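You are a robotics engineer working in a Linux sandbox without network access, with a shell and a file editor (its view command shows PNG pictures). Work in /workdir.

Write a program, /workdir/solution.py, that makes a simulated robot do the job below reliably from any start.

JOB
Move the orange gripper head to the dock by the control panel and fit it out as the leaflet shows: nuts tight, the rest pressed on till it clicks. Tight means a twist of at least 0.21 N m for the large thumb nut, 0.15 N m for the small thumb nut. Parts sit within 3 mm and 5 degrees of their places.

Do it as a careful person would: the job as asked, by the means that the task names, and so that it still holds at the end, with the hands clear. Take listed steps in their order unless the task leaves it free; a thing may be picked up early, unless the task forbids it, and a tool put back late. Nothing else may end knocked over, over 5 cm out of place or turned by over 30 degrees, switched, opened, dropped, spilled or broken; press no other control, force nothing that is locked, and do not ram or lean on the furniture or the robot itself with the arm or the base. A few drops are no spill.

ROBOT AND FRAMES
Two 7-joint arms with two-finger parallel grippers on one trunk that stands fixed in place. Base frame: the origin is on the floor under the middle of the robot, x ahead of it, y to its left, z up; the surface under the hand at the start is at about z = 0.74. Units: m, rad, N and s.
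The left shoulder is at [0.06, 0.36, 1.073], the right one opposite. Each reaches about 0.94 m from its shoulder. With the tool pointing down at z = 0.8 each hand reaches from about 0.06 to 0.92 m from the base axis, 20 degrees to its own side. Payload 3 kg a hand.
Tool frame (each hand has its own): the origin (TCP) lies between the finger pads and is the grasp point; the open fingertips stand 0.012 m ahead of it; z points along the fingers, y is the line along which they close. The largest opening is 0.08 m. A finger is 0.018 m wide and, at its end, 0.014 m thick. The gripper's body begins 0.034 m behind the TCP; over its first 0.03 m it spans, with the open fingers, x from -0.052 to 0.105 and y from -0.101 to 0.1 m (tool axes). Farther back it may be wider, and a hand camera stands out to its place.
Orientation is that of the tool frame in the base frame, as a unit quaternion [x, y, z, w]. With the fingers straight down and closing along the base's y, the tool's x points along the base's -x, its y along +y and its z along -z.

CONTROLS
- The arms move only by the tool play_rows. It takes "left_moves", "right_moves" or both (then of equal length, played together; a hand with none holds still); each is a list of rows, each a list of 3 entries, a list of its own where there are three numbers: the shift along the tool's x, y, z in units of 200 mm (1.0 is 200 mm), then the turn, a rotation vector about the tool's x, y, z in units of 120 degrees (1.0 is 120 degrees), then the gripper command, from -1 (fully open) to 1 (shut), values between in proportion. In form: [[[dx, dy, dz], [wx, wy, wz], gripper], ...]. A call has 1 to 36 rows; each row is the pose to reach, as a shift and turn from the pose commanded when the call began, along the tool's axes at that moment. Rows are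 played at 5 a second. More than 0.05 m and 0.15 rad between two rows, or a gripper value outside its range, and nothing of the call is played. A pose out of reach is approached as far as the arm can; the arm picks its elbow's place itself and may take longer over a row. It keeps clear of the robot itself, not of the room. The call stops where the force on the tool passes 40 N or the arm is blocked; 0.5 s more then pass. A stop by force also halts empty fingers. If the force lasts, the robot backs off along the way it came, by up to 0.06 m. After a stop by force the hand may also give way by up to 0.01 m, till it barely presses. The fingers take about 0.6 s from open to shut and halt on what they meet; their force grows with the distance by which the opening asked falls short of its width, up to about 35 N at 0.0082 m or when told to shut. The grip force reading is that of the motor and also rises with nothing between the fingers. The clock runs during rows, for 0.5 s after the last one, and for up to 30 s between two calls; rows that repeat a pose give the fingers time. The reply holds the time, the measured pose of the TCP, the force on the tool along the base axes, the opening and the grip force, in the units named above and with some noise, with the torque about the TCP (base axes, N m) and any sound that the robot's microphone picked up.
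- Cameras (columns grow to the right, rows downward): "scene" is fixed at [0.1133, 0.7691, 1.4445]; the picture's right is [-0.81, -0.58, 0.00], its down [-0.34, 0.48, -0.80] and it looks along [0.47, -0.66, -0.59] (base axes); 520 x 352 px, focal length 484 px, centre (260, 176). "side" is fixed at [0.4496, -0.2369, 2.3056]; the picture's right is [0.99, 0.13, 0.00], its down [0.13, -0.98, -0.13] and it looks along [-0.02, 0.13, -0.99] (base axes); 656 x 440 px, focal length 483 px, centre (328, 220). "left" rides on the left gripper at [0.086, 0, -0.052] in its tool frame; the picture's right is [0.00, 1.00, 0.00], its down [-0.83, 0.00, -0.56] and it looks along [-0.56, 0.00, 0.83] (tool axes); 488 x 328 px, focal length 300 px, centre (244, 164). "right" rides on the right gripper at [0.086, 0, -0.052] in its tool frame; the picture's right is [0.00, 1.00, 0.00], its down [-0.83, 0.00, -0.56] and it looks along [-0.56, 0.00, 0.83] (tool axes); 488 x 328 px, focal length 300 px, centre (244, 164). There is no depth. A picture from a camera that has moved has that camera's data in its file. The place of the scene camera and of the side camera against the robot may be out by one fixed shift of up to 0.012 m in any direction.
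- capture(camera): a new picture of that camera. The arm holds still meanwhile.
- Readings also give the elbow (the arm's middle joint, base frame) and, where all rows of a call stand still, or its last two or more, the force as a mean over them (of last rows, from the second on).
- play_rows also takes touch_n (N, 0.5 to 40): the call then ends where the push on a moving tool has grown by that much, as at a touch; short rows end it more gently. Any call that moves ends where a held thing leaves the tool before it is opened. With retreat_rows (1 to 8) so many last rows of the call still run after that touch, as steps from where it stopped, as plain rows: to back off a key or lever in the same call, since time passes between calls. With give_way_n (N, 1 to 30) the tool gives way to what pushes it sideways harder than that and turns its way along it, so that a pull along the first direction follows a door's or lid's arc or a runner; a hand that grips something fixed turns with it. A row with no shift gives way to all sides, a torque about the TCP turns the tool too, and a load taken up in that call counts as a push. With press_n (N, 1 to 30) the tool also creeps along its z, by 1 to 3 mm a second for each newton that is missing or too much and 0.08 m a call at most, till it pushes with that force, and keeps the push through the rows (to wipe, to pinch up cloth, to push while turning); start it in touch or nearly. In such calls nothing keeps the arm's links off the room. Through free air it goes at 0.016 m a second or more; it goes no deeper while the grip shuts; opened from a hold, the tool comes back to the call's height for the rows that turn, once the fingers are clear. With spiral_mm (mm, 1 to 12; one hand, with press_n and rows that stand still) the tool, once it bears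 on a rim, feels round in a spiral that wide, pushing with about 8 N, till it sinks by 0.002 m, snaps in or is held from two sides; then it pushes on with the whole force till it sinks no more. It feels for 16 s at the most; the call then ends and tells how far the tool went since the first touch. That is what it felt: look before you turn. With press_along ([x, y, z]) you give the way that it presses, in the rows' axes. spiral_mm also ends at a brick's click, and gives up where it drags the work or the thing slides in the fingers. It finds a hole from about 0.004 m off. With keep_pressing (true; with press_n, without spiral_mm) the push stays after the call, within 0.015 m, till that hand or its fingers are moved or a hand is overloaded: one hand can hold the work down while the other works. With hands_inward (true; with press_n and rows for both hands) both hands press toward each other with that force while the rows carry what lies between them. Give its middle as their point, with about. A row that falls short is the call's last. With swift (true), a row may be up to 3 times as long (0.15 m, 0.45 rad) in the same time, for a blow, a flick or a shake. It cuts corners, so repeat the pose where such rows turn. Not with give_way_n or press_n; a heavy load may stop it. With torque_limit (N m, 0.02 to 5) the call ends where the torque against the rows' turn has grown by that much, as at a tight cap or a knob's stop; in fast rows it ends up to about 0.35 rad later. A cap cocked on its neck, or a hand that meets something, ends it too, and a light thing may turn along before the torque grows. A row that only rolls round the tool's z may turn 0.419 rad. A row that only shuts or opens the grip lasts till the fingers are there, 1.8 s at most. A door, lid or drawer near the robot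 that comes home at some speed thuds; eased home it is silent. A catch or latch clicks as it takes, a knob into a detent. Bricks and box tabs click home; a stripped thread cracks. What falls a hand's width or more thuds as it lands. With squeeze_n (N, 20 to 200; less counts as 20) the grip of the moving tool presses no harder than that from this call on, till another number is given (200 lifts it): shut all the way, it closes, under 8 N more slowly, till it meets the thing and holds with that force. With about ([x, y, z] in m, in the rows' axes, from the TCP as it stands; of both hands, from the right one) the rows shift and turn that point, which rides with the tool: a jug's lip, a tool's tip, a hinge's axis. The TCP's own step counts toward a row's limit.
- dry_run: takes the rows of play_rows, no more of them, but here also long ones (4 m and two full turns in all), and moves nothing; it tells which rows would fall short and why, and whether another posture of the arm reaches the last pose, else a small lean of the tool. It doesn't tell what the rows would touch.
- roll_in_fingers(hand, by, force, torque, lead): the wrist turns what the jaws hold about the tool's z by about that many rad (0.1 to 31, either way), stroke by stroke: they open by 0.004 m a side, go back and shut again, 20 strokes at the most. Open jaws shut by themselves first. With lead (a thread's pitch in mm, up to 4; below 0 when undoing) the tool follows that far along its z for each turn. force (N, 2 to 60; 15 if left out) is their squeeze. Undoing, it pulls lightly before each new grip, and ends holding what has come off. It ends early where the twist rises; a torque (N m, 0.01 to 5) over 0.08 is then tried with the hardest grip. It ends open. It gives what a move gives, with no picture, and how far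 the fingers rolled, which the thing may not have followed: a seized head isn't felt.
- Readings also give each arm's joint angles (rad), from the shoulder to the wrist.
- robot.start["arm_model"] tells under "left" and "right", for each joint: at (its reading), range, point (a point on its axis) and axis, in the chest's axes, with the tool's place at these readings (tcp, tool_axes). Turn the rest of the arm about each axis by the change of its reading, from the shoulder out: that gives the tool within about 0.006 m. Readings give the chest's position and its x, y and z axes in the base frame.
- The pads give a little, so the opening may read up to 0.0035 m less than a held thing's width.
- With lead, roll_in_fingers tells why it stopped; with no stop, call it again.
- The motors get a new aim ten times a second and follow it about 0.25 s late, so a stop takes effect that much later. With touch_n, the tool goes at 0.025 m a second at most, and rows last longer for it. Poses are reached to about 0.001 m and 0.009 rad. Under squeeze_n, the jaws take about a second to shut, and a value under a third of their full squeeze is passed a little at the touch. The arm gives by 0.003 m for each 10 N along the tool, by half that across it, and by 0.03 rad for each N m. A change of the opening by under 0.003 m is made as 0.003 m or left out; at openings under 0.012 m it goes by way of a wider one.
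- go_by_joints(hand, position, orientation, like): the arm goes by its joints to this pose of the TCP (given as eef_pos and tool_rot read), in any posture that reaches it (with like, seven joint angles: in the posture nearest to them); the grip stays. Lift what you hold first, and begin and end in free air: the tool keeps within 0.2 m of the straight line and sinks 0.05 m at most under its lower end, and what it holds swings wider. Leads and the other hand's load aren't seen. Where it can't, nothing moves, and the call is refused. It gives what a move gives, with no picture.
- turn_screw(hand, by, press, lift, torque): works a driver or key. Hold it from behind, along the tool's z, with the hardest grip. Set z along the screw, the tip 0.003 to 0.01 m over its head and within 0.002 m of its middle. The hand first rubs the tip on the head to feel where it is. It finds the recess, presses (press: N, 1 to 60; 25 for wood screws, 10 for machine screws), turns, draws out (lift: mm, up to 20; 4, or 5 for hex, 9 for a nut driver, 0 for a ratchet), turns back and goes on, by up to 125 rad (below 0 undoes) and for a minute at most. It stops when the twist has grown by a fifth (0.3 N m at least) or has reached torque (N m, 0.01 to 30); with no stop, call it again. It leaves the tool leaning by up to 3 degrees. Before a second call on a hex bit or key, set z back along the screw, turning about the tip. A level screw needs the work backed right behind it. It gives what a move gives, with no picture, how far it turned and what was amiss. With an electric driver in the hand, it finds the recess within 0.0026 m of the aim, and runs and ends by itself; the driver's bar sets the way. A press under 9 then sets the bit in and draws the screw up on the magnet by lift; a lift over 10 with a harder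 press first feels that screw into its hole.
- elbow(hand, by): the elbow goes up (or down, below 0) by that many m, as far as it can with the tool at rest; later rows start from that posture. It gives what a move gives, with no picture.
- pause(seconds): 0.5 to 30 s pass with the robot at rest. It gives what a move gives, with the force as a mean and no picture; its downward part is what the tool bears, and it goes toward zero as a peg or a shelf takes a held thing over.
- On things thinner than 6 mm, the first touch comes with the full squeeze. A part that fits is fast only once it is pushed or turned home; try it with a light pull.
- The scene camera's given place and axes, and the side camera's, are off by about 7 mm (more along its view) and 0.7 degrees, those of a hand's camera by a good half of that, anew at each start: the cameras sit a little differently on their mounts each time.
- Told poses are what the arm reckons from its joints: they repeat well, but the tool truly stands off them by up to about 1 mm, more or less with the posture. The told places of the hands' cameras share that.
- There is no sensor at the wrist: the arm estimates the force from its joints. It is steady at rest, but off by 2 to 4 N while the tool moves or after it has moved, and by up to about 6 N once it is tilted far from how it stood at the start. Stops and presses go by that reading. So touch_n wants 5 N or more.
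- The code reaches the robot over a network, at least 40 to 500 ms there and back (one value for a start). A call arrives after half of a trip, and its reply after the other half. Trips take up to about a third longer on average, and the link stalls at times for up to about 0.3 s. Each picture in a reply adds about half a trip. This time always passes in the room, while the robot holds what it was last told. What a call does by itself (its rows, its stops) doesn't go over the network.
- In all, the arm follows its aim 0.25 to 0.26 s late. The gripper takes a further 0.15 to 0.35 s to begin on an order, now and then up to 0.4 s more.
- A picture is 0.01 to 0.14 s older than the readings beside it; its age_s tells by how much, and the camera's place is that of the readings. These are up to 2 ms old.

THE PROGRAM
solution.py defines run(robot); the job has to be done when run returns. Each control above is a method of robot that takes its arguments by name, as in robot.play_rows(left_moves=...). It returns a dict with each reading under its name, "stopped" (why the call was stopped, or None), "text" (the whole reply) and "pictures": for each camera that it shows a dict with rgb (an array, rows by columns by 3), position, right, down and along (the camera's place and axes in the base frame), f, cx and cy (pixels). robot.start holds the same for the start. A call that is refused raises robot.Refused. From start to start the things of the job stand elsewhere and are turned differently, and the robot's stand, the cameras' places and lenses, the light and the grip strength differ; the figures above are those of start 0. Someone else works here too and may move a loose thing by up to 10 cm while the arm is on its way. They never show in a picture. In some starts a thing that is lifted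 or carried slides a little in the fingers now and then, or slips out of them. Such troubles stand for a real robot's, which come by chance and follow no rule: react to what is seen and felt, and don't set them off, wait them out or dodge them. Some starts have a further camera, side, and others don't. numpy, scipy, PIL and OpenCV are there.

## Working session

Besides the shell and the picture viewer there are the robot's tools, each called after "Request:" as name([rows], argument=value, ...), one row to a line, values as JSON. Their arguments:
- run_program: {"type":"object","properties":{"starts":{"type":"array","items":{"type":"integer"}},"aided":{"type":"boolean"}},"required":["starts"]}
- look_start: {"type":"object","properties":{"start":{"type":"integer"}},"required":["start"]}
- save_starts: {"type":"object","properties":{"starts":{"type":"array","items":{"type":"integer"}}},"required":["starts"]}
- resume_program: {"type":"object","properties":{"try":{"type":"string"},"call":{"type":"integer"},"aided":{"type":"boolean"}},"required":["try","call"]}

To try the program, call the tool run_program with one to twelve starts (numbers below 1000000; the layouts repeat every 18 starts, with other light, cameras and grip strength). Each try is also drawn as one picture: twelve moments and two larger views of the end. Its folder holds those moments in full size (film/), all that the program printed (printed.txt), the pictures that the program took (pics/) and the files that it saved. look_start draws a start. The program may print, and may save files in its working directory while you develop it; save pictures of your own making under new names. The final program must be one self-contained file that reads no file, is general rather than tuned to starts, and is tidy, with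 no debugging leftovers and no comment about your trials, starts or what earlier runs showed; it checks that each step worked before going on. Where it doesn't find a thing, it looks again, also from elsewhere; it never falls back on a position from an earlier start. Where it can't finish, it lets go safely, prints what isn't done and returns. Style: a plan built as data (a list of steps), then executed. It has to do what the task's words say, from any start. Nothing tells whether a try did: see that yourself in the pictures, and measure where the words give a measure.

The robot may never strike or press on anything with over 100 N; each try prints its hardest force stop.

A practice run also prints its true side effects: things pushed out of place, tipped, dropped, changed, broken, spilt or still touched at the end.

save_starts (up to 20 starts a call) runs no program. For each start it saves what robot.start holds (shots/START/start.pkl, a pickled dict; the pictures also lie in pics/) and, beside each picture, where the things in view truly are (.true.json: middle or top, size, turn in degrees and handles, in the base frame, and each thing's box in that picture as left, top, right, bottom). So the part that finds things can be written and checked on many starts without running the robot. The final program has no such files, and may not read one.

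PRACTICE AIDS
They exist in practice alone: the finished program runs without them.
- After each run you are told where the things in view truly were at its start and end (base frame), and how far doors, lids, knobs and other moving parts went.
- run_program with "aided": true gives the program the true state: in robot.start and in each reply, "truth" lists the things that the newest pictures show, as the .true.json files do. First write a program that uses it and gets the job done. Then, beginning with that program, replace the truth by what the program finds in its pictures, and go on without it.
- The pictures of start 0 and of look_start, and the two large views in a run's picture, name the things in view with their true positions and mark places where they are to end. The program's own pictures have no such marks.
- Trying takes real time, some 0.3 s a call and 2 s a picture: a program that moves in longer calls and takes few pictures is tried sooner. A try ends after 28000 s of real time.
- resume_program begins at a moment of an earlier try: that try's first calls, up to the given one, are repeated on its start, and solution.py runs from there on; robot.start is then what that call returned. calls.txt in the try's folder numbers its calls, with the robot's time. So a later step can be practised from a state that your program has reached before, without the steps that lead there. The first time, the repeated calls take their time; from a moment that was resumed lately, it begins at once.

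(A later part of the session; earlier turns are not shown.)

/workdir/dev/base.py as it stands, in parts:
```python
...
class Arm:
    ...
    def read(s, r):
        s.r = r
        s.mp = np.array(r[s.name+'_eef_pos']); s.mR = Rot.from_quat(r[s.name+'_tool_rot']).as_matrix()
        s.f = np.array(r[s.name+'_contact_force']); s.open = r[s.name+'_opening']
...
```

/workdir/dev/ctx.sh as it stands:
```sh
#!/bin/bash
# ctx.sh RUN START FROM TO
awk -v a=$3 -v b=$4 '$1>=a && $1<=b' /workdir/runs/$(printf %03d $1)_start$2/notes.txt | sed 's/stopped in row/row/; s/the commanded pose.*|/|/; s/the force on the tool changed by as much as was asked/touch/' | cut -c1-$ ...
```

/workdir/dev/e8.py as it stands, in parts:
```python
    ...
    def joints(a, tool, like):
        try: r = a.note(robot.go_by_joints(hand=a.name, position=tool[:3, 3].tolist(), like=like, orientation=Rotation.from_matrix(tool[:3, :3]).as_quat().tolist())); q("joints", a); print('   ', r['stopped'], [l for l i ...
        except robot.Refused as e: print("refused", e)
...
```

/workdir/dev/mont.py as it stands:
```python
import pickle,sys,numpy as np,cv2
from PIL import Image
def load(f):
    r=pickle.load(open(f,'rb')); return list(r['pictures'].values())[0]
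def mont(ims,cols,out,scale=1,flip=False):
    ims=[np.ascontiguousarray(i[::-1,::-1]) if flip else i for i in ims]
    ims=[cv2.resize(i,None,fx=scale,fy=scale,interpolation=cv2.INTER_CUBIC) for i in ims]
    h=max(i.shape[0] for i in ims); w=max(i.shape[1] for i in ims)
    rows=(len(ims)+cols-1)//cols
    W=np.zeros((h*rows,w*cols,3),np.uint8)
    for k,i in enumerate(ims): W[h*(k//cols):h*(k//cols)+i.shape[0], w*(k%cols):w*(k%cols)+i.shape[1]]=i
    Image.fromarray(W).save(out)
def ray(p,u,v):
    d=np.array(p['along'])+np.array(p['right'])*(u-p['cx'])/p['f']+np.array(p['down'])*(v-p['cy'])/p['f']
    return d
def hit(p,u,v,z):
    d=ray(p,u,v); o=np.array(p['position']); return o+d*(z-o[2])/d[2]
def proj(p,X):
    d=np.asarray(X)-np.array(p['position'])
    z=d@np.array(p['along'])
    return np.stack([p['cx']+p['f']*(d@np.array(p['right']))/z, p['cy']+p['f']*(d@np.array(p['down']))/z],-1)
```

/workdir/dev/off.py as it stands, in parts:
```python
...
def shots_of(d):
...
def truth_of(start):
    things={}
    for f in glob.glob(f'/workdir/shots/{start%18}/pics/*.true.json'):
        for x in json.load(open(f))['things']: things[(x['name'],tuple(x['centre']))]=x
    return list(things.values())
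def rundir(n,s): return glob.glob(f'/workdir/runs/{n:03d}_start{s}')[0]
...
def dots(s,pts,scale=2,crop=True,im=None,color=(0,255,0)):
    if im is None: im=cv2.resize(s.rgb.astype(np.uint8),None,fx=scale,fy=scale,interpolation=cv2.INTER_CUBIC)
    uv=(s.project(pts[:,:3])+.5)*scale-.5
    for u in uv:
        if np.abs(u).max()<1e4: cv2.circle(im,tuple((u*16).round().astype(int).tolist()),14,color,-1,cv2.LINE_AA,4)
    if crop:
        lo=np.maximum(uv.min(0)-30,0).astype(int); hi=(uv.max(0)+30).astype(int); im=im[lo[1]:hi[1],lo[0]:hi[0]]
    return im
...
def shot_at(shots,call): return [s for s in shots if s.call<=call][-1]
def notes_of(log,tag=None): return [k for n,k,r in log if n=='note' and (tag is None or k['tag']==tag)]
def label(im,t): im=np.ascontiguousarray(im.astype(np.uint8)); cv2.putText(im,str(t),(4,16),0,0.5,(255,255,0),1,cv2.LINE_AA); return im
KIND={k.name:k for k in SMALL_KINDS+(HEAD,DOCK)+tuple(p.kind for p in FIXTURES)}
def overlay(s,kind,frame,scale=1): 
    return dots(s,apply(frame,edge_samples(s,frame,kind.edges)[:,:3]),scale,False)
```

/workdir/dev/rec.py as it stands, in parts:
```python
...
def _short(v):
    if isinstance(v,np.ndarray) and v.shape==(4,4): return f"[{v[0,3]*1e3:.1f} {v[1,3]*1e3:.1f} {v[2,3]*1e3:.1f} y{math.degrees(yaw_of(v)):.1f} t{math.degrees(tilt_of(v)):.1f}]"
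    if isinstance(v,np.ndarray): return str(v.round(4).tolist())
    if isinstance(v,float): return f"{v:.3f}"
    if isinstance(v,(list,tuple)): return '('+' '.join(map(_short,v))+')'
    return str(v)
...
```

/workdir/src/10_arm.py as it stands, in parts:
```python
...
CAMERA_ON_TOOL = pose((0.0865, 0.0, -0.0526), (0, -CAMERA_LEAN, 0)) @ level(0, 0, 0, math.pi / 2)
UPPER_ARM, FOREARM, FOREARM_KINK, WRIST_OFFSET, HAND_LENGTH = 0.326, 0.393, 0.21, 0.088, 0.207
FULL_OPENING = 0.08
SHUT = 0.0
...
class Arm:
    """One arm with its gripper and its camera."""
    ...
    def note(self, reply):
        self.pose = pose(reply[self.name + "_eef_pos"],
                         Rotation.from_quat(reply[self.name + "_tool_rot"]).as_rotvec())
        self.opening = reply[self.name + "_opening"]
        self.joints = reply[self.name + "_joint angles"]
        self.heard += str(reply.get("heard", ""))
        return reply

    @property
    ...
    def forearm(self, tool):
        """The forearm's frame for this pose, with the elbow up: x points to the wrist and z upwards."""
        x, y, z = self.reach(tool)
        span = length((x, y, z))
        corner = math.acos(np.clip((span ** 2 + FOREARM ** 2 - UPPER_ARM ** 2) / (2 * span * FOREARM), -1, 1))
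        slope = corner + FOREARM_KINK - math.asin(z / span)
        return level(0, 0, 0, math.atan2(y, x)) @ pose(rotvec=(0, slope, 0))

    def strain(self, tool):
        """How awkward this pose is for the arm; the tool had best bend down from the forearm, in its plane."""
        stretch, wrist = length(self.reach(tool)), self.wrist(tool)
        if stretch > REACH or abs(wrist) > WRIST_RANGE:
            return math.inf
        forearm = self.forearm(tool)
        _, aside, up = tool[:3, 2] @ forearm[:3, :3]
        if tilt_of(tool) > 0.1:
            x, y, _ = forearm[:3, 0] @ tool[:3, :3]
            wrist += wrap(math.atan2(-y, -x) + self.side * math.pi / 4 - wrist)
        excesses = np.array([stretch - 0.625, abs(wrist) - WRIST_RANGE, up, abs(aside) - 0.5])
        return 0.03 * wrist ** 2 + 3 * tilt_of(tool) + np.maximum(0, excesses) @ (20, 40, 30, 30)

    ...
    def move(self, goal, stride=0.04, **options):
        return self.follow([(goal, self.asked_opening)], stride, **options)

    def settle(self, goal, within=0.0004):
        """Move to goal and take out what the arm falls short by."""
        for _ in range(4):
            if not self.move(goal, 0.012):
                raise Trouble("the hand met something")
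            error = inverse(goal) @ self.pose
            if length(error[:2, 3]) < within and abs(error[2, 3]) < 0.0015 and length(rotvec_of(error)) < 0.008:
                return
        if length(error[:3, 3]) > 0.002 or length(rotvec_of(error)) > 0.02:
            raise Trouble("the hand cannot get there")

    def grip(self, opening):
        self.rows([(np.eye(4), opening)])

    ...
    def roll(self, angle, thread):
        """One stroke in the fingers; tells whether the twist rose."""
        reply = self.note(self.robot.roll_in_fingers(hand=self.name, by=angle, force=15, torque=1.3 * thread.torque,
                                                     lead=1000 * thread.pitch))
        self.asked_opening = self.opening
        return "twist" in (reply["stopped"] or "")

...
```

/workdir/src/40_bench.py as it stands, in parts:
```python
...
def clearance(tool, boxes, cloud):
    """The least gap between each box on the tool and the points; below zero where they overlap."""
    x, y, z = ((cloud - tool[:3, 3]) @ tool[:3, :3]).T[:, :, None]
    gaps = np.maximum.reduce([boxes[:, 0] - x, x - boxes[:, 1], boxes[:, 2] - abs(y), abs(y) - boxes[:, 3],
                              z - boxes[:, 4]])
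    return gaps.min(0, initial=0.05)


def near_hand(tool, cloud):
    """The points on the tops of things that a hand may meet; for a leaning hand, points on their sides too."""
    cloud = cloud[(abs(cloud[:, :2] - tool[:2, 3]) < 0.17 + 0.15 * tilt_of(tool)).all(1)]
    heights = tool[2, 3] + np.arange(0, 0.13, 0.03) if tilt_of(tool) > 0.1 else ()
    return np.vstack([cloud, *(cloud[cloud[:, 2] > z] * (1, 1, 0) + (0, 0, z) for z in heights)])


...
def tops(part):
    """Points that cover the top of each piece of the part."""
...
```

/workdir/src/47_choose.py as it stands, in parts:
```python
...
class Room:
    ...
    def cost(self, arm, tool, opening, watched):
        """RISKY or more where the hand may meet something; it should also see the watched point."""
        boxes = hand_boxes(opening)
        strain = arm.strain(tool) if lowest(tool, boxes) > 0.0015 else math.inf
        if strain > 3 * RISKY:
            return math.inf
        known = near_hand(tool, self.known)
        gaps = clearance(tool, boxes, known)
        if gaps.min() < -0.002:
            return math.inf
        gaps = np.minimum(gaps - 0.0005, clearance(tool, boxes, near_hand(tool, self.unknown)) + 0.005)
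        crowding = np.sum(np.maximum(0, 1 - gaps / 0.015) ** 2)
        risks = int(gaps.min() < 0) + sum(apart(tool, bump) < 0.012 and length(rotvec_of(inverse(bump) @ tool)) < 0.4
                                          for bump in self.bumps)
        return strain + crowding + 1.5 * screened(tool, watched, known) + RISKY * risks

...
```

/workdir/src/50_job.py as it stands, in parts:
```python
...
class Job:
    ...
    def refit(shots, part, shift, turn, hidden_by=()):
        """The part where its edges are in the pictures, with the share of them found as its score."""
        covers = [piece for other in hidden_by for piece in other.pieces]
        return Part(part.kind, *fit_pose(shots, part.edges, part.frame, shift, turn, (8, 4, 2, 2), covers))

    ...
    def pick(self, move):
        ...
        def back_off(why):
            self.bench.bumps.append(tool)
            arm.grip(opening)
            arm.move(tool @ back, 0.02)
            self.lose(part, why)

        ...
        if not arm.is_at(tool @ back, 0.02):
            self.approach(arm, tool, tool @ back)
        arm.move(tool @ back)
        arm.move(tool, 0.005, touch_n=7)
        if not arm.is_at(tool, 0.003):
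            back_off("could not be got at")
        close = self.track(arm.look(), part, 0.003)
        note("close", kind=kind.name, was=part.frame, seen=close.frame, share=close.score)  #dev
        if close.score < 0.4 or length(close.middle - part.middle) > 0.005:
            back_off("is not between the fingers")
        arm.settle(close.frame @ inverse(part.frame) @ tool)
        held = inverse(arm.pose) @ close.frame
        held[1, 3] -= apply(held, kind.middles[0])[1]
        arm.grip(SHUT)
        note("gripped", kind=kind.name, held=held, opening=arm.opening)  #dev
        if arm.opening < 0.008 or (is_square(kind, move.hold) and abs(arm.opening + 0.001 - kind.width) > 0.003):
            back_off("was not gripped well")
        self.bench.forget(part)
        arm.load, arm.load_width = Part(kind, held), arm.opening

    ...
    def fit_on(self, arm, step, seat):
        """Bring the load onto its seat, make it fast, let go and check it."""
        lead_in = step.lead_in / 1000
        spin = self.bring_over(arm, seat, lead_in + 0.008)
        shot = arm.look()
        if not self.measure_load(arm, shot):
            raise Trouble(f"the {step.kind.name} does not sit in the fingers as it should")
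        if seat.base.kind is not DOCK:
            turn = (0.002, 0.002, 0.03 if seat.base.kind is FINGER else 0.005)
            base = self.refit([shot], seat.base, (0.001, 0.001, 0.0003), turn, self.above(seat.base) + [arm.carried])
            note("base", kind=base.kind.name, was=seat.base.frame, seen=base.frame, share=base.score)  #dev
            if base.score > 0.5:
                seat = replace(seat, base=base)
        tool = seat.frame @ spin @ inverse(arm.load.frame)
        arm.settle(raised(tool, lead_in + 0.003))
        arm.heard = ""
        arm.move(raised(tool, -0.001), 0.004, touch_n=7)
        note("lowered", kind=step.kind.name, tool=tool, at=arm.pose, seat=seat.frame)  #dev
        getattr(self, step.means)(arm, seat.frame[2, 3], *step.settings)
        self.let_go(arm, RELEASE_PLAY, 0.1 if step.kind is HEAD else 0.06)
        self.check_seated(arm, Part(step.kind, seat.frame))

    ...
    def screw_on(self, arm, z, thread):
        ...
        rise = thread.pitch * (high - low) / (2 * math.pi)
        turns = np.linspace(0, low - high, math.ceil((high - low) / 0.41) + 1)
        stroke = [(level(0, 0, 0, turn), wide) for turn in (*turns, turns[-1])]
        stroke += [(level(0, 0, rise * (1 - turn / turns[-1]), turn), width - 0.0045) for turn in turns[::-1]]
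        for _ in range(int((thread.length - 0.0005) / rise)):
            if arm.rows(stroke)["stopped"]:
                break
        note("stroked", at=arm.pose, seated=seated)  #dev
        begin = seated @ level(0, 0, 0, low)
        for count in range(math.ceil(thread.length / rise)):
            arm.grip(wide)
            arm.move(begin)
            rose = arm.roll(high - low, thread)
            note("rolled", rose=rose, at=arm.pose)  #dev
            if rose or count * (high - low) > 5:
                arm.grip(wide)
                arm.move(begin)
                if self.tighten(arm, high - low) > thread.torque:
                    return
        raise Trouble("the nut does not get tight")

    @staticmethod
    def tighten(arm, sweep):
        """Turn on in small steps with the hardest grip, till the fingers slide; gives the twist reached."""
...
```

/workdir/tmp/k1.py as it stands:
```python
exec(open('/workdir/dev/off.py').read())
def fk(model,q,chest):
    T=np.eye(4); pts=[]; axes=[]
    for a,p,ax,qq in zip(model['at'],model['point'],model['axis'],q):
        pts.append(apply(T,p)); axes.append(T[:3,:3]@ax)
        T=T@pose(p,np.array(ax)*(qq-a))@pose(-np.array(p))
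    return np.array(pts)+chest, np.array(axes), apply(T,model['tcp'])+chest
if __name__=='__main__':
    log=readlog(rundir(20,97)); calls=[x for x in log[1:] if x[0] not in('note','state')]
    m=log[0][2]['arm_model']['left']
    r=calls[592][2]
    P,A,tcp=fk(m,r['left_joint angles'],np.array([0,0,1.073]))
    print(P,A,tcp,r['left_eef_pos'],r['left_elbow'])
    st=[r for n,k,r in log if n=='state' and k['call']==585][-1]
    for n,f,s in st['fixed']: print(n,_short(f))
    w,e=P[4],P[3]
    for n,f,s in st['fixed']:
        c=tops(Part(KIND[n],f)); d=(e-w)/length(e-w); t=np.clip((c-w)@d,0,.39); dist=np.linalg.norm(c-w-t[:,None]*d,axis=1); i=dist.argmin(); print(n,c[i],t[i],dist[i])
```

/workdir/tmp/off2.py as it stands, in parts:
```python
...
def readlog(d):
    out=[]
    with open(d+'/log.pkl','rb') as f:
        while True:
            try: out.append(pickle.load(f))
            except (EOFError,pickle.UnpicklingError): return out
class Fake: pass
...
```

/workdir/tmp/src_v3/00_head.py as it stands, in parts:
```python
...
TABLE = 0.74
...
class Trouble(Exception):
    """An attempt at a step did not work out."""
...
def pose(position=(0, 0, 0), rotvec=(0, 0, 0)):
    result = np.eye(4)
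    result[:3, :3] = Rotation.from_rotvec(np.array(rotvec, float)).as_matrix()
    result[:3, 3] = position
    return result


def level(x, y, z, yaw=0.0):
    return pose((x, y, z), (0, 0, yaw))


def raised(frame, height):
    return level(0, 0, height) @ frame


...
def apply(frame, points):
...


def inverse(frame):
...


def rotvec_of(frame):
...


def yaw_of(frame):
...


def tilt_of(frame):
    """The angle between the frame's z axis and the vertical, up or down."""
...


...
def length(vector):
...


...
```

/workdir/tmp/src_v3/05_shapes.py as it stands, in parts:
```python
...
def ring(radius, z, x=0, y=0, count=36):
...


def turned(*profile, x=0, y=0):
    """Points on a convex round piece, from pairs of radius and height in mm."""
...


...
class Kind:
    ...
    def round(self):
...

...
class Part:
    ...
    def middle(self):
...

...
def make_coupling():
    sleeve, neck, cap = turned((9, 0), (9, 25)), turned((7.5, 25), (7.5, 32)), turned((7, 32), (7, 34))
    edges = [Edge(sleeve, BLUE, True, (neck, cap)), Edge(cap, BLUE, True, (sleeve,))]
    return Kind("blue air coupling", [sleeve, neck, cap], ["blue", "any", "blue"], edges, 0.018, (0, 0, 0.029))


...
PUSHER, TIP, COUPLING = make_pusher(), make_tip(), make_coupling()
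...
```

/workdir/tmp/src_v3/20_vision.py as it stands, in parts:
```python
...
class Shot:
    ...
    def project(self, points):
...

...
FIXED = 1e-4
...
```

View /workdir/tmp/a.png

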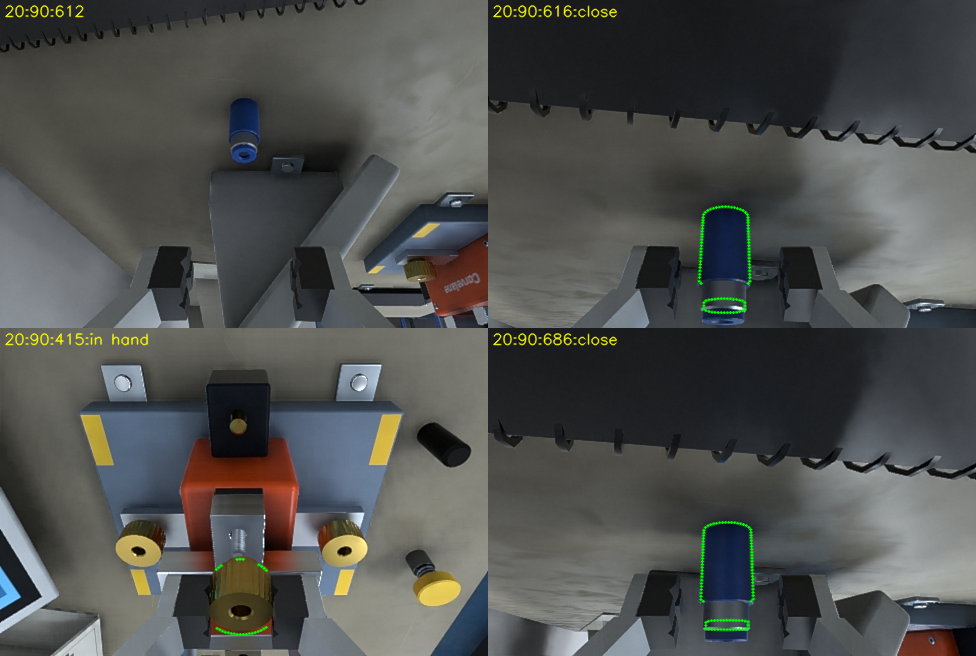

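```bash
cd /workdir; python3 - <<'E'
exec(open('/workdir/dev/off.py').read())
for x in truth_of(90):
    if 'coupl' in x['name'] or 'note' in x['name']: print(x)
ims=[]
for st in (90,92,93,94,97):
    arms,shots,log=shots_of(rundir(20,st))
    for k in notes_of(log):
        if k['tag'] in('close',) and 'coupl' in k['kind']:
            s=shot_at(shots,k['call']); print(st,k['call'],_short(s.tool),_short(k['was']),_short(k['seen']),round(k['share'],2))
            ims.append(label(overlay(s,COUPLING,k['seen'])[130:,160:330],f"{st}:{k['call']}"))
mont(ims,8,'/workdir/tmp/a.png')
E
```

```text
{'name': 'blue air coupling', 'centre': [0.636, -0.438, 0.757], 'size': [0.018, 0.018, 0.034], 'yaw': 41.0, 'tilt': 0, 'foot_top_z': [0.74, 0.774]}
{'name': 'blue air coupling', 'centre': [0.793, -0.269, 0.757], 'size': [0.018, 0.018, 0.034], 'yaw': 155.0, 'tilt': 0, 'foot_top_z': [0.74, 0.774]}
90 587 [636.7 -436.5 769.3 y29.8 t0.1] [636.2 -436.4 740.0 y0.0 t0.0] [636.6 -437.4 740.0 y0.0 t0.0] 0.75
90 616 [793.5 -276.7 769.3 y105.0 t20.1] [792.5 -273.3 740.0 y-0.0 t0.0] [792.9 -267.1 740.0 y-0.0 t0.0] 0.6
90 642 [792.8 -269.0 773.4 y75.4 t27.1] [792.3 -272.8 740.0 y0.0 t0.0] [793.1 -267.1 740.0 y-0.0 t0.0] 0.69
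90 664 [793.7 -270.0 772.6 y75.3 t26.7] [793.8 -273.0 740.0 y-0.0 t0.0] [793.1 -267.8 740.0 y0.0 t0.0] 0.69
90 686 [793.3 -271.9 770.6 y105.2 t27.4] [793.6 -272.0 740.0 y-0.0 t0.0] [793.0 -267.2 740.0 y-0.0 t0.0] 0.65
90 703 [410.5 -212.3 769.1 y-104.9 t0.5] [410.0 -212.2 740.0 y0.0 t0.0] [409.4 -213.6 740.0 y0.0 t0.0] 0.81
92 590 [521.2 -303.7 769.0 y44.8 t0.1] [521.1 -303.8 740.0 y-0.0 t0.0] [521.1 -303.9 740.0 y0.0 t0.0] 0.9
92 608 [620.5 -132.1 768.5 y-89.8 t0.2] [620.7 -132.4 740.0 y-0.0 t0.0] [621.2 -132.2 740.0 y-0.0 t0.0] 0.92
93 573 [620.4 -210.2 769.5 y14.8 t0.2] [621.0 -209.9 740.0 y-0.0 t0.0] [621.9 -211.0 740.0 y-0.0 t0.0] 0.86
93 594 [625.6 61.7 768.5 y0.3 t0.1] [629.0 62.0 740.0 y0.0 t0.0] [630.1 61.6 740.0 y-0.0 t0.0] 0.85
93 610 [570.5 -29.1 769.2 y-0.1 t0.1] [570.7 -28.8 740.0 y0.0 t0.0] [570.6 -29.3 740.0 y0.0 t0.0] 0.79
94 563 [464.9 -223.0 767.9 y-105.1 t0.3] [465.6 -223.1 740.0 y0.0 t0.0] [465.8 -223.3 740.0 y0.0 t0.0] 1.0
94 582 [681.2 -110.5 768.8 y15.0 t0.2] [681.1 -110.9 740.0 y0.0 t0.0] [680.3 -111.1 740.0 y-0.0 t0.0] 0.92
97 649 [727.0 -119.2 768.9 y60.3 t0.2] [727.4 -120.3 740.0 y0.0 t0.0] [727.3 -120.4 740.0 y-0.0 t0.0] 0.75
97 671 [853.0 -212.1 771.2 y15.4 t20.1] [852.6 -211.9 740.0 y0.0 t0.0] [855.7 -211.7 740.0 y0.0 t0.0] 0.67
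97 688 [609.9 -29.2 769.7 y-75.1 t0.1] [610.6 -29.5 740.0 y-0.0 t0.0] [610.8 -29.9 740.0 y0.0 t0.0] 0.79
```

View /workdir/tmp/a.png

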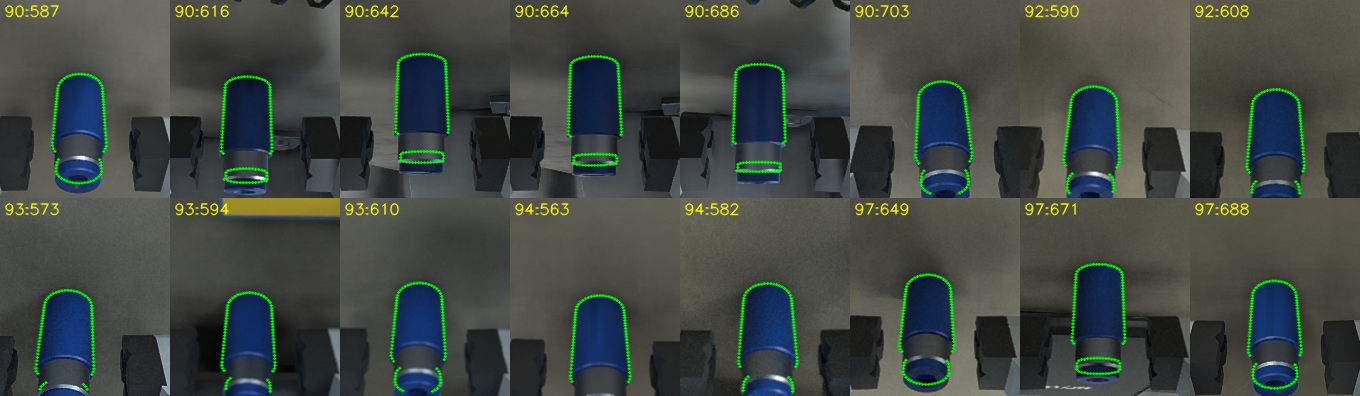

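```bash
cd /workdir; python3 - <<'E'
exec(open('/workdir/dev/off.py').read())
ims=[]
arms,shots,log=shots_of(rundir(20,90))
for call in (686,642,616,612,587):
    s=shot_at(shots,call)
    f=level(.793,-.2687,TABLE) if call>600 else level(.6363,-.4377,TABLE)
    sc=5 if call!=612 else 9
    im=cv2.resize(np.clip(s.rgb*1.6,0,255).astype(np.uint8),None,fx=sc,fy=sc,interpolation=cv2.INTER_CUBIC)
    for (r,z),c in zip([(9,0),(9,25),(7.5,32),(7,34),(7,37)],[(0,255,0),(255,255,0),(255,0,0),(255,0,255),(0,255,255)]):
        dots(s,apply(f,ring(r,z,count=60)),sc,False,im,c)
    u,v=(s.project(apply(f,(0,0,.018)))*sc).astype(int)
    ims.append(label(im[max(0,v-330):v+400,u-170:u+170],call))
mont(ims,5,'/workdir/tmp/a.png')
E
```

```text
(no output)
```

View /workdir/tmp/a.png

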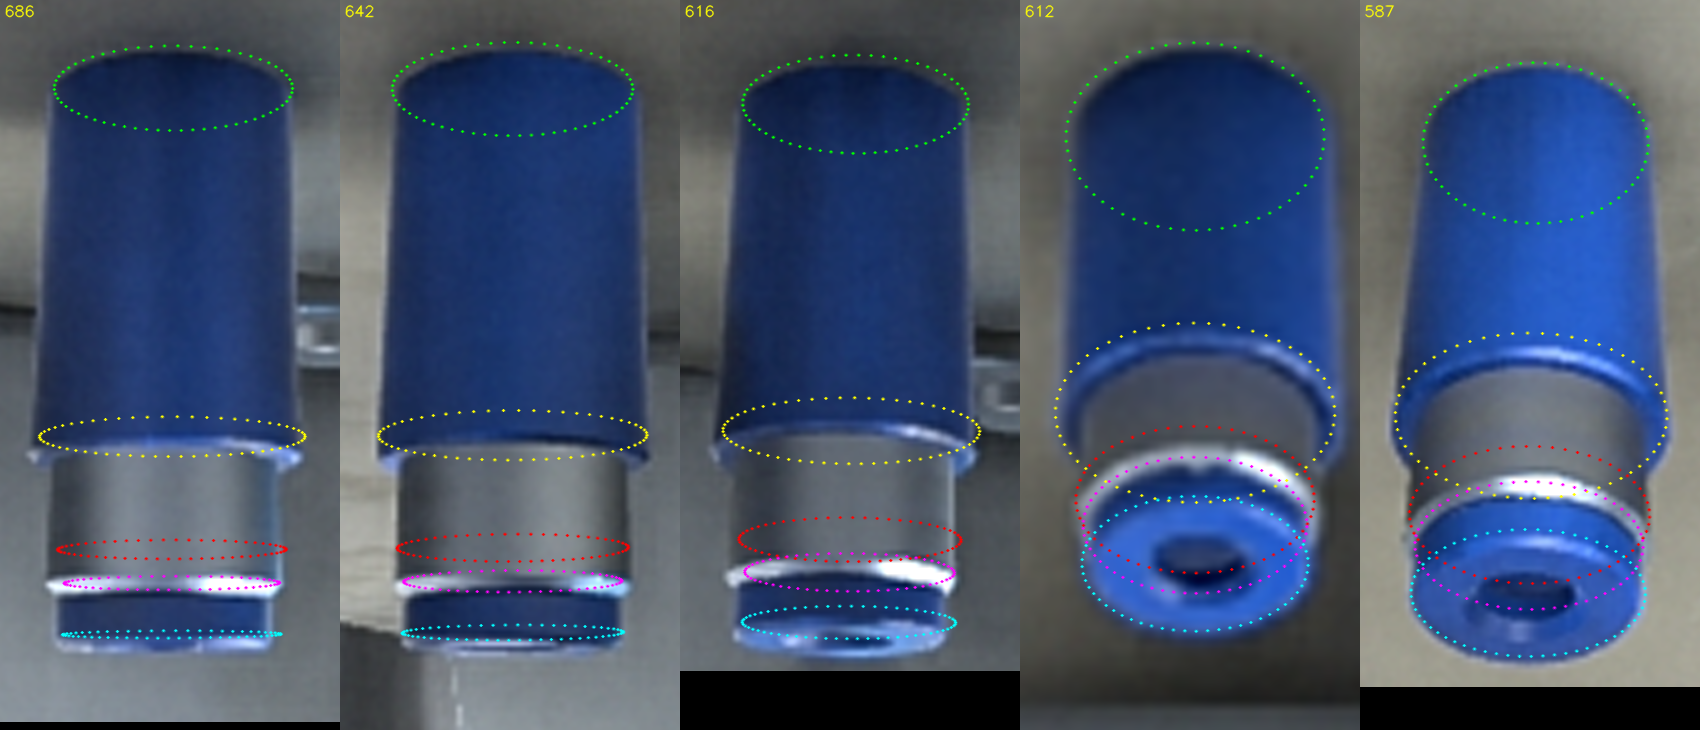

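```bash
cd /workdir; cp -r src tmp/src_v4; python3 - <<'E'
import re
p='src/05_shapes.py'; s=open(p).read()
s=s.replace("turned((9, 0), (9, 25)), turned((7.5, 25), (7.5, 32)), turned((7, 32), (7, 34))","turned((9, 0), (9, 26)), turned((7.5, 26), (7.5, 34)), turned((7, 34), (7, 37.3))")
open(p,'w').write(s)
E
cat > tmp/k2.py <<'E'
exec(open('/workdir/dev/off.py').read())
from collections import defaultdict
res=defaultdict(list)
for st in (90,92,93,94,97,102,103,106):
    arms,shots,log=shots_of(rundir(20,st)); tr=truth_of(st)
    for k in notes_of(log):
        if k['tag']=='close' and k['was'][2,2]>.99 and 'head' not in k['kind']:
            s=shot_at(shots,k['call']); kind=KIND[k['kind']]
            p=Job.refit([s],Part(kind,k['was']),(.003,.003,FIXED/10),(FIXED,FIXED,FIXED if kind.round else .05))
            near=[np.array(x['centre'][:2]) for x in tr if length(np.array(x['centre'][:2])-p.middle[:2])<.005]
            if kind.round and near:
                d=np.r_[p.middle[:2]-near[0],0]@level(0,0,0,yaw_of(s.tool))[:3,:3]*1e3
                res[kind.name].append((*d[:2],p.score,math.degrees(tilt_of(s.tool))))
for n,v in res.items():
    v=np.array(v); print(n,len(v),'mean',v.mean(0).round(2),'sd',v.std(0).round(2)); print('   leaning',v[v[:,3]>8].round(1).tolist())
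E
python3 tmp/k2.py
```

```text
large thumb nut 16 mean [ 1.23 -0.04  0.8   0.19] sd [0.91 0.7  0.21 0.12]
   leaning []
small thumb nut 16 mean [0.95 0.17 0.81 1.2 ] sd [0.64 0.56 0.23 3.42]
   leaning [[0.3, 0.4, 1.0, 14.5]]
yellow part pusher 8 mean [ 0.55 -0.09  0.71  2.  ] sd [0.82 0.76 0.12 4.73]
   leaning [[-0.6, 0.2, 0.9, 14.5]]
black finger tip 33 mean [ 0.34 -0.05  0.97  1.69] sd [0.82 0.43 0.07 5.77]
   leaning [[0.8, 0.4, 0.8, 28.2], [-0.3, 0.5, 1.0, 19.9]]
blue air coupling 19 mean [ 0.39 -0.11  0.88  6.54] sd [ 1.03  0.54  0.06 10.75]
   leaning [[1.9, -0.4, 0.8, 20.1], [1.9, 0.3, 0.9, 27.1], [1.2, 0.2, 0.9, 26.7], [1.6, -0.5, 0.8, 27.4], [-0.3, 0.4, 0.8, 20.1]]
```

```bash
cd /workdir; grep -n "trouble\|refused" runs/020_start102/notes.txt runs/020_start93/notes.txt runs/020_start103/notes.txt runs/020_start106/notes.txt runs/020_start92/notes.txt | cut -c1-170; W=200 bash dev/ctx.sh 20 102 276 330 | grep -v identify;  echo; W=200 bash dev/ctx.sh 20 102 494 525| grep -v identify; echo; W=200 bash dev/ctx.sh 20 93 70 100| grep -v identify
```

```text
runs/020_start102/notes.txt:62:303 t=685 trouble: what=there is no room to put the gripper finger down
runs/020_start102/notes.txt:70:321 t=714 trouble: what=the hand was stopped on its way
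runs/020_start102/notes.txt:87:365 t=795 trouble: what=the hand was stopped on its way
runs/020_start102/notes.txt:95:391 t=836 trouble: what=the hand was stopped on its way
runs/020_start102/notes.txt:129:502 t=1109 trouble: what=the small thumb nut is not between the fingers
runs/020_start93/notes.txt:18:80 t=132 trouble: what=the large thumb nut is not between the fingers
276 t=644 seated: kind=large thumb nut was=[648.5 -58.8 767.8 y90.0 t0.0] seen=[648.1 -59.1 767.8 y90.0 t0.0] share=1.000
276 t=644 move: kind=gripper finger arm=right cost=0.599 at=[722.8 -511.7 740.0 y-128.7 t0.0] to=[580.2 -102.4 820.8 y-90.0 t0.0]
278 t=651 hover: kind=gripper finger was=[722.8 -511.7 740.0 y-128.7 t0.0] seen=()
278 t=651 tracked: kind=gripper finger seen=[722.5 -514.4 740.0 y-129.1 t0.0] share=0.992
281 t=656 close: kind=gripper finger was=[722.5 -514.4 740.0 y-129.1 t0.0] seen=[723.0 -514.2 740.0 y-129.0 t0.0] share=1.000
284 t=659 gripped: kind=gripper finger held=[-5.3 -0.0 14.7 y-179.9 t0.2] opening=0.022
286 t=666 in hand: kind=gripper finger change=[-0.0003, 0.0001, -0.0001] share=1.000 held=[-5.3 -0.0 14.7 y-179.9 t0.2] seen=[582.0 -101.6 853.4 y-90.2 t0.2]
286 t=666 base: kind=orange gripper head was=[580.2 -58.4 759.8 y90.0 t0.0] seen=[580.3 -59.2 759.7 y90.0 t0.1] share=0.788
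291 t=672 lowered: kind=gripper finger tool=[580.6 -108.5 835.6 y90.1 t0.7] at=[581.1 -108.4 836.1 y90.4 t0.6] seat=[580.3 -103.2 820.8 y-90.0 t0.1]
294 t=674 seated: kind=gripper finger was=[580.3 -103.2 820.8 y-90.0 t0.1] seen=[580.8 -103.6 820.8 y-90.4 t0.2] share=0.947
294 t=674 relay: kind=gripper finger arm=right cost=1.711 at=[585.3 -206.6 740.0 y80.4 t0.0] to=[430.0 110.0 740.0 y-0.0 t0.0]
297 t=676 hover: kind=gripper finger was=[585.3 -206.6 740.0 y80.4 t0.0] seen=(([585.5 -207.6 740.0 y80.9 t0.0] 0.941))
300 t=682 close: kind=gripper finger was=[585.5 -207.6 740.0 y80.9 t0.0] seen=[585.5 -206.8 740.0 y80.0 t0.0] share=0.851
303 t=685 gripped: kind=gripper finger held=[7.5 -0.0 13.7 y-0.2 t10.0] opening=0.022
303 t=685 trouble: what=there is no room to put the gripper finger down
306 t=695 in hand: kind=gripper finger change=[-0.0004, 0.0001, -0.0009] share=0.990 held=[7.5 -0.0 13.7 y-0.2 t10.0] seen=[549.6 -270.3 785.4 y19.7 t1.5]
308 t=698 put: kind=gripper finger tool=[555.1 -268.3 756.7 y20.5 t8.5] at=[555.1 -267.9 756.8 y20.5 t8.5] joints=[0.147, 0.513, 0.042, 2.421, 0.082, 0.061, -0.257]
310 t=701 move: kind=gripper finger arm=right cost=0.606 at=[550.0 -269.6 740.0 y20.2 t0.0] to=[580.2 -14.4 820.8 y90.0 t0.0]
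312 t=702 hover: kind=gripper finger was=[550.0 -269.6 740.0 y20.2 t0.0] seen=(([549.6 -269.6 740.0 y20.1 t0.0] 1.000))
315 t=707 close: kind=gripper finger was=[549.6 -269.6 740.0 y20.1 t0.0] seen=[550.2 -269.8 740.0 y20.0 t0.0] share=0.959
320 t=712 gripped: kind=gripper finger held=[4.3 -0.0 14.8 y-0.4 t0.1] opening=0.022
    321 play_rows: row 6 (right hand): the held thing left the tool; | 
321 t=714 trouble: what=the hand was stopped on its way
330 t=727 examined: kind=gripper finger near=[0.5506, -0.2695, 0.755] seen=[582.6 -256.8 764.6 y32.9 t90.0] up=0.000 score=0.758
330 t=727 relay: kind=gripper finger arm=right cost=7.451 at=[582.6 -256.8 764.6 y32.9 t90.0] to=[456.1 -310.0 750.9 y-0.0 t25.8]

494 t=1091 seated: kind=small thumb nut was=[580.2 -0.4 834.8 y90.0 t0.0] seen=[580.4 -1.6 834.5 y90.0 t0.0] share=0.680
494 t=1091 move: kind=small thumb nut arm=left cost=0.324 at=[407.5 -209.8 740.0 y0.0 t0.0] to=[580.2 -116.4 834.8 y90.0 t0.0]
497 t=1101 hover: kind=small thumb nut was=[407.5 -209.8 740.0 y0.0 t0.0] seen=(([408.5 -210.5 740.0 y0.0 t0.0] 0.937))
500 t=1107 close: kind=small thumb nut was=[408.5 -210.5 740.0 y0.0 t0.0] seen=[408.5 -210.5 740.0 y0.0 t0.0] share=0.000
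502 t=1109 trouble: what=the small thumb nut is not between the fingers
515 t=1129 examined: kind=small thumb nut near=[0.4085, -0.2105, 0.755] seen=[436.6 -271.5 740.0 y33.0 t0.0] up=1.000 score=0.787
515 t=1129 move: kind=small thumb nut arm=right cost=0.326 at=[436.6 -271.5 740.0 y33.0 t0.0] to=[580.2 -116.4 834.8 y90.0 t0.0]
518 t=1136 hover: kind=small thumb nut was=[436.6 -271.5 740.0 y33.0 t0.0] seen=(([436.8 -271.2 740.0 y0.0 t0.0] 0.917))
523 t=1143 close: kind=small thumb nut was=[436.8 -271.2 740.0 y0.0 t0.0] seen=[436.2 -271.4 740.0 y0.0 t0.0] share=0.771
525 t=1145 gripped: kind=small thumb nut held=[0.3 -0.0 19.2 y59.9 t0.3] opening=0.020

72 t=119 seated: kind=orange gripper head was=[480.5 140.0 760.7 y90.3 t0.0] seen=[480.2 140.9 760.9 y90.3 t0.2] share=0.908
72 t=119 move: kind=large thumb nut arm=left cost=0.536 at=[397.3 -162.9 740.0 y0.0 t0.0] to=[412.2 140.5 768.7 y90.3 t0.0]
75 t=124 hover: kind=large thumb nut was=[397.3 -162.9 740.0 y0.0 t0.0] seen=(([396.2 -163.3 740.0 y-0.0 t0.0] 0.937))
78 t=129 close: kind=large thumb nut was=[396.2 -163.3 740.0 y-0.0 t0.0] seen=[396.2 -163.3 740.0 y-0.0 t0.0] share=0.000
80 t=132 trouble: what=the large thumb nut is not between the fingers
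92 t=152 examined: kind=large thumb nut near=[0.3962, -0.1633, 0.755] seen=[362.3 -209.1 740.0 y25.1 t0.0] up=1.000 score=0.915
92 t=152 move: kind=large thumb nut arm=left cost=0.536 at=[362.3 -209.1 740.0 y25.1 t0.0] to=[412.2 140.5 768.7 y90.3 t0.0]
96 t=164 hover: kind=large thumb nut was=[362.3 -209.1 740.0 y25.1 t0.0] seen=(([362.3 -210.1 740.0 y-0.0 t0.0] 0.949))
100 t=171 close: kind=large thumb nut was=[362.3 -210.1 740.0 y-0.0 t0.0] seen=[361.1 -211.6 740.0 y0.0 t0.0] share=0.693
```

```bash
cd /workdir; python3 - <<'E'
p='src/10_arm.py'; s=open(p).read()
s=s.replace('''    def strain(self, tool):''','''    def wrist_axis(self, tool):
        """Points along the wrist's cross joint, which lies square to both the forearm and the tool."""
        axis = np.cross(tool[:3, 2], self.forearm(tool)[:3, 0])
        axis /= length(axis) + 1e-9
        middle = apply(tool, (0, 0, -HAND_LENGTH)) + WRIST_OFFSET * np.cross(tool[:3, 2], axis)
        return middle + np.linspace(-0.07, 0.07, 5)[:, None] * axis

    def strain(self, tool):''')
s=s.replace('''        self.heard += str(reply.get("heard", ""))
''','''        self.heard += str(reply.get("heard", ""))
        self.leant = "leant on" in reply.get("text", "")
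''')
s=s.replace('''        """Move to goal and take out what the arm falls short by."""
        for _ in range(4):
            if not self.move(goal, 0.012):
                raise Trouble("the hand met something")
            error = inverse(goal) @ self.pose
            if length(error[:2, 3]) < within and abs(error[2, 3]) < 0.0015 and length(rotvec_of(error)) < 0.008:
                return
        if length(error[:3, 3]) > 0.002 or length(rotvec_of(error)) > 0.02:
            raise Trouble("the hand cannot get there")
''','''        """Move to goal and take out what the arm falls short by; tells whether it got there freely."""
        for _ in range(4):
            if not self.move(goal, 0.012) or self.leant:
                return False
            error = inverse(goal) @ self.pose
            if length(error[:2, 3]) < within and abs(error[2, 3]) < 0.0015 and length(rotvec_of(error)) < 0.008:
                break
        return length(error[:3, 3]) < 0.002 and length(rotvec_of(error)) < 0.02
''')
s=s.replace("UPPER_ARM, FOREARM, FOREARM_KINK, WRIST_OFFSET, HAND_LENGTH = 0.326, 0.393, 0.21, 0.088, 0.207\n","UPPER_ARM, FOREARM, FOREARM_KINK, HAND_LENGTH = 0.326, 0.393, 0.21, 0.207\nWRIST_OFFSET, WRIST_RADIUS = 0.088, 0.075\n")
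open(p,'w').write(s)
p='src/50_job.py'; s=open(p).read()
s=s.replace('''length(close.middle - part.middle) > 0.005:
            back_off("is not between the fingers")
        arm.settle(close.frame @ inverse(part.frame) @ tool)
''','''length(close.middle - part.middle) > 0.008:
            back_off("is not between the fingers")
        if not arm.settle(close.frame @ inverse(part.frame) @ tool):
            back_off("could not be got at")
''')
s=s.replace('''        arm.settle(raised(tool, lead_in + 0.003))
''','''        if not arm.settle(raised(tool, lead_in + 0.003)):
            self.bench.bumps.append(tool)
            raise Trouble(f"the {step.kind.name} cannot be held over its seat")
''')
s=s.replace('''        begin = seated @ level(0, 0, 0, low)
        for count in range(math.ceil(thread.length / rise)):
            arm.grip(wide)
            arm.move(begin)
            rose = arm.roll(high - low, thread)
            note("rolled", rose=rose, at=arm.pose)  #dev
            if rose or count * (high - low) > 5:
                arm.grip(wide)
                arm.move(begin)
                if self.tighten(arm, high - low) > thread.torque:
                    return
        raise Trouble("the nut does not get tight")
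''','''        begin, proofs = seated @ level(0, 0, 0, low), 0
        for count in range(math.ceil(thread.length / rise)):
            arm.grip(wide)
            arm.move(begin)
            if proofs or arm.roll(high - low, thread) or count * (high - low) > 5:
                note("rolled", count=count, at=arm.pose)  #dev
                arm.grip(wide)
                arm.move(begin)
                proofs += self.tighten(arm, high - low) > thread.torque
            if proofs == 2:
                return
        arm.grip(wide)
        raise Trouble("the nut does not get tight")
''')
open(p,'w').write(s)
E
cat > tmp/k3.py <<'E'
exec(open('/workdir/tmp/k1.py').read().split("if __name__")[0])
rows=[]
for run,st in [(20,s) for s in (90,92,93,94,97,102,103,106)]+[(18,s) for s in (80,81,82,83)]:
    log=readlog(rundir(run,st)); rb=Fake(); rb.start=log[0][2]; arms={n:Arm(rb,n) for n in('left','right')}
    i=0; state=None
    for n,k,r in log[1:]:
        if n=='state': state=r; cloud=None
        if n in('note','state'): continue
        i+=1
        if n!='play_rows': continue
        a=arms['left' if 'left_moves' in k else 'right']; a.note(r)
        if a.pose[2,3]>.87 or state is None: continue
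        P,A,_=fk(rb.start['arm_model'][a.name],a.joints,np.array([0,0,1.073]))
        W=a.wrist_axis(a.pose); true=P[4]+np.linspace(-.07,.07,5)[:,None]*A[5]
        if cloud is None: cloud=np.vstack([tops(Part(KIND[n],f)) for n,f,s in state['fixed']])
        g=lambda W: np.linalg.norm(cloud[:,None]-W,axis=2).min()
        rows.append((st,i,math.degrees(tilt_of(a.pose)),length(W[2]-P[4]),W[:,2].min()-true[:,2].min(),g(W),g(true),a.joints[5]))
R=np.array(rows)
for name,m in (('vertical',R[:,2]<6),('leaning',R[:,2]>=6)):
    print(name,m.sum(),'centre err',np.percentile(R[m,3],[50,90,99,100]),'low z err',np.percentile(R[m,4],[0,1,50,99,100]))
    print(R[m][np.argsort(R[m,6])[:14]].round(3))
E
python3 tmp/k3.py
```

```text
vertical 5194 centre err [0.0138 0.0326 0.0667 0.1745] low z err [-0.0025 -0.001  -0.      0.0009  0.0029]
[[ 81.    550.      0.229   0.025   0.001   0.106   0.105   0.693]
 [ 81.    553.      0.229   0.025   0.      0.106   0.105   0.691]
 [ 81.    554.      0.229   0.025   0.      0.106   0.105   0.691]
 [ 92.    573.      0.324   0.019   0.      0.109   0.106   0.681]
 [ 81.    552.      0.413   0.025  -0.      0.107   0.107   0.707]
 [ 93.    598.      0.458   0.012   0.      0.109   0.108   0.578]
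 [ 92.    572.      0.229   0.019   0.      0.111   0.108   0.691]
 [ 93.    599.      0.229   0.011   0.001   0.109   0.108   0.581]
 [ 92.    575.      0.256   0.018  -0.      0.111   0.109   0.686]
 [ 93.    595.      0.458   0.011   0.      0.11    0.109   0.581]
 [ 93.    593.      0.115   0.011   0.001   0.11    0.109   0.59 ]
 [ 92.    570.      0.229   0.018  -0.      0.111   0.109   0.693]
 [ 93.    596.      0.344   0.012   0.001   0.111   0.109   0.595]
 [ 92.    574.      0.256   0.018  -0.001   0.111   0.11    0.686]]
leaning 136 centre err [0.0154 0.042  0.0871 0.0979] low z err [-0.0046 -0.0033  0.0009  0.0134  0.0137]
[[ 97.    591.     28.823   0.003  -0.      0.046   0.048   0.428]
 [ 97.    593.     28.712   0.003  -0.      0.047   0.048   0.435]
 [ 97.    592.     28.379   0.002   0.001   0.048   0.048   0.442]
 [ 97.    597.     28.379   0.001   0.001   0.05    0.049   0.447]
 [ 97.    589.     28.24    0.002  -0.001   0.049   0.05    0.442]
 [ 97.    598.     28.379   0.001  -0.001   0.05    0.051   0.447]
 [ 97.    618.     19.961   0.015   0.      0.077   0.075   0.648]
 [ 97.    617.     19.961   0.016  -0.      0.077   0.076   0.642]
 [ 97.    613.     19.961   0.016  -0.001   0.077   0.076   0.644]
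 [ 97.    616.     19.961   0.016  -0.      0.077   0.076   0.642]
 [ 97.    615.     20.453   0.016  -0.      0.078   0.077   0.635]
 [ 97.    421.     14.465   0.015   0.001   0.086   0.086   0.613]
 [ 97.    423.     14.552   0.015   0.001   0.086   0.086   0.606]
 [ 97.    424.     14.011   0.015   0.      0.087   0.087   0.621]]
```

```bash
cd /workdir; python3 - <<'E'
p='src/10_arm.py'; s=open(p).read()
s=s.replace("WRIST_OFFSET, WRIST_RADIUS = 0.088, 0.075","WRIST_OFFSET, WRIST_RADIUS = 0.088, 0.062")
s=s.replace('''    def wrist_axis(self, tool):
        """Points along the wrist's cross joint, which lies square to both the forearm and the tool."""
        axis = np.cross(tool[:3, 2], self.forearm(tool)[:3, 0])
        axis /= length(axis) + 1e-9
        middle = apply(tool, (0, 0, -HAND_LENGTH)) + WRIST_OFFSET * np.cross(tool[:3, 2], axis)
        return middle + np.linspace(-0.07, 0.07, 5)[:, None] * axis
''','''    def wrist_gap(self, tool, cloud):
        """The least gap between the points and the wrist, a drum that lies square to the forearm and the tool."""
        axis = np.cross(tool[:3, 2], self.forearm(tool)[:3, 0])
        axis /= length(axis) + 1e-9
        offsets = cloud - apply(tool, (0, 0, -HAND_LENGTH)) - WRIST_OFFSET * np.cross(tool[:3, 2], axis)
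        offsets -= np.clip(offsets @ axis, -0.07, 0.07)[:, None] * axis
        return np.linalg.norm(offsets, axis=1).min(initial=1.0) - WRIST_RADIUS
''')
open(p,'w').write(s)
p='src/40_bench.py'; s=open(p).read()
s=s.replace("< 0.17 + 0.15 * tilt_of(tool)).all(1)]","< 0.17 + 0.2 * tilt_of(tool)).all(1)]")
open(p,'w').write(s)
p='src/47_choose.py'; s=open(p).read()
s=s.replace('''        known = near_hand(tool, self.known)
        gaps = clearance(tool, boxes, known)
        if gaps.min() < -0.002:
            return math.inf
        gaps = np.minimum(gaps - 0.0005, clearance(tool, boxes, near_hand(tool, self.unknown)) + 0.005)
''','''
        def gaps_to(cloud):
            return np.r_[clearance(tool, boxes, cloud), arm.wrist_gap(tool, cloud) if tilt_of(tool) > 0.1 else 1]

        known = near_hand(tool, self.known)
        gaps = gaps_to(known)
        if gaps.min() < -0.002:
            return math.inf
        gaps = np.minimum(gaps - 0.0005, gaps_to(near_hand(tool, self.unknown)) + 0.005)
''')
open(p,'w').write(s)
E
cat tmp/t15.py; (time python3 tmp/t15.py 25 18) 2>&1 | tail -50
```

```text
exec(open('/workdir/dev/off.py').read())
K={k.name:k for k in SMALL_KINDS+(HEAD,)}
for st in map(int,sys.argv[1:]):
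    arms,shots,log=shots_of(SV(st)); T=truth_of(st); arms=list(arms.values())
    b=Bench(); d=Part(DOCK,find_dock(shots)); b.fixed+=[d]+[Part(p.kind,d.frame@p.frame) for p in FIXTURES]; ch=Chooser(b,arms)
    b.loose=[Part(K[x['name']],level(*x['centre'][:2],TABLE+(0.006 if 'head' in x['name'] else 0),math.radians(x['yaw']))) for x in T if x['name'] in K]
    for s in shots: b.carve(s)
    if os.environ.get('FREE'): b.free[:]=True
    t0=time.time(); out=[]
    def shift(m,tag):
        b.loose.remove(m.part); b.loose.append(m.target); out.append(f'[{tag} {m.part.kind.name.split()[-1]} {m.arm.name[0]}{m.cost:.1f} lean{tilt_of(m.hold):.2f}->{m.target.frame[:2,3].round(2)}]')
    for p in list(b.loose):
        if p in b.loose and p.kind is not HEAD and ch.hemmed_in(p):
            m=ch.way_round([p],RISKY)
            if m is None: out.append('NOCLEAR '+p.kind.name); continue
            shift(m,'clear')
    for step in PLAN:
        seats=step.seats_on(b.fixed); n=0
        while seats:
            parts=[p for p in b.loose if p.kind is step.kind]; n+=1
            m=ch.next_move(parts,seats,RISKY)
            if m is None: out.append('DOUBT'); m=ch.next_move(parts,seats,math.inf)
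            if m is None or n>12: out.append('FAIL '+step.kind.name); b.fixed+=[Part(step.kind,s.frame) for s in seats]; break
            if m.target not in seats: shift(m,'relay'); continue
            room=Room(b,m.part); c,tool=room.easiest(m.arm,m.target,m.hold,RELEASE_PLAY)
            out.append(f'{step.kind.name.split()[-1][0]}:{m.arm.name[0]}'+(f'{m.cost-c:.0f}+{c:.0f}' if m.cost>2.5 else ''))
            b.loose.remove(m.part); b.fixed.append(Part(step.kind,m.target.frame)); seats.remove(m.target)
    print(st%18,f'{time.time()-t0:.0f}s',' '.join(out),flush=True)
7 43s [clear nut r5.2 lean0.47->[0.53 0.01]] [clear pusher l0.6 lean0.00->[0.51 0.15]] NOCLEAR black finger tip h:l0+10 n:l n:l0+17 [relay finger r0.1 lean0.00->[ 0.53 -0.13]] f:l [relay finger r4.4 lean0.35->[ 0.53 -0.13]] f:l n:l n:l p:l t:l t:l [relay tip r0.5 lean0.00->[ 0.53 -0.13]] t:l DOUBT [relay tip l31.0 lean0.35->[0.53 0.01]] t:l c:r DOUBT [relay coupling r31.3 lean0.47->[ 0.53 -0.13]] c:l
0 26s h:r n:l n:r f:r [relay finger r1.3 lean0.00->[ 0.41 -0.21]] f:l n:r n:r p:r t:r t:r t:r t:r c:r DOUBT [relay coupling r32.4 lean0.35->[ 0.39 -0.23]] c:l

real	1m10.136s
user	1m5.380s
sys	0m2.822s
```

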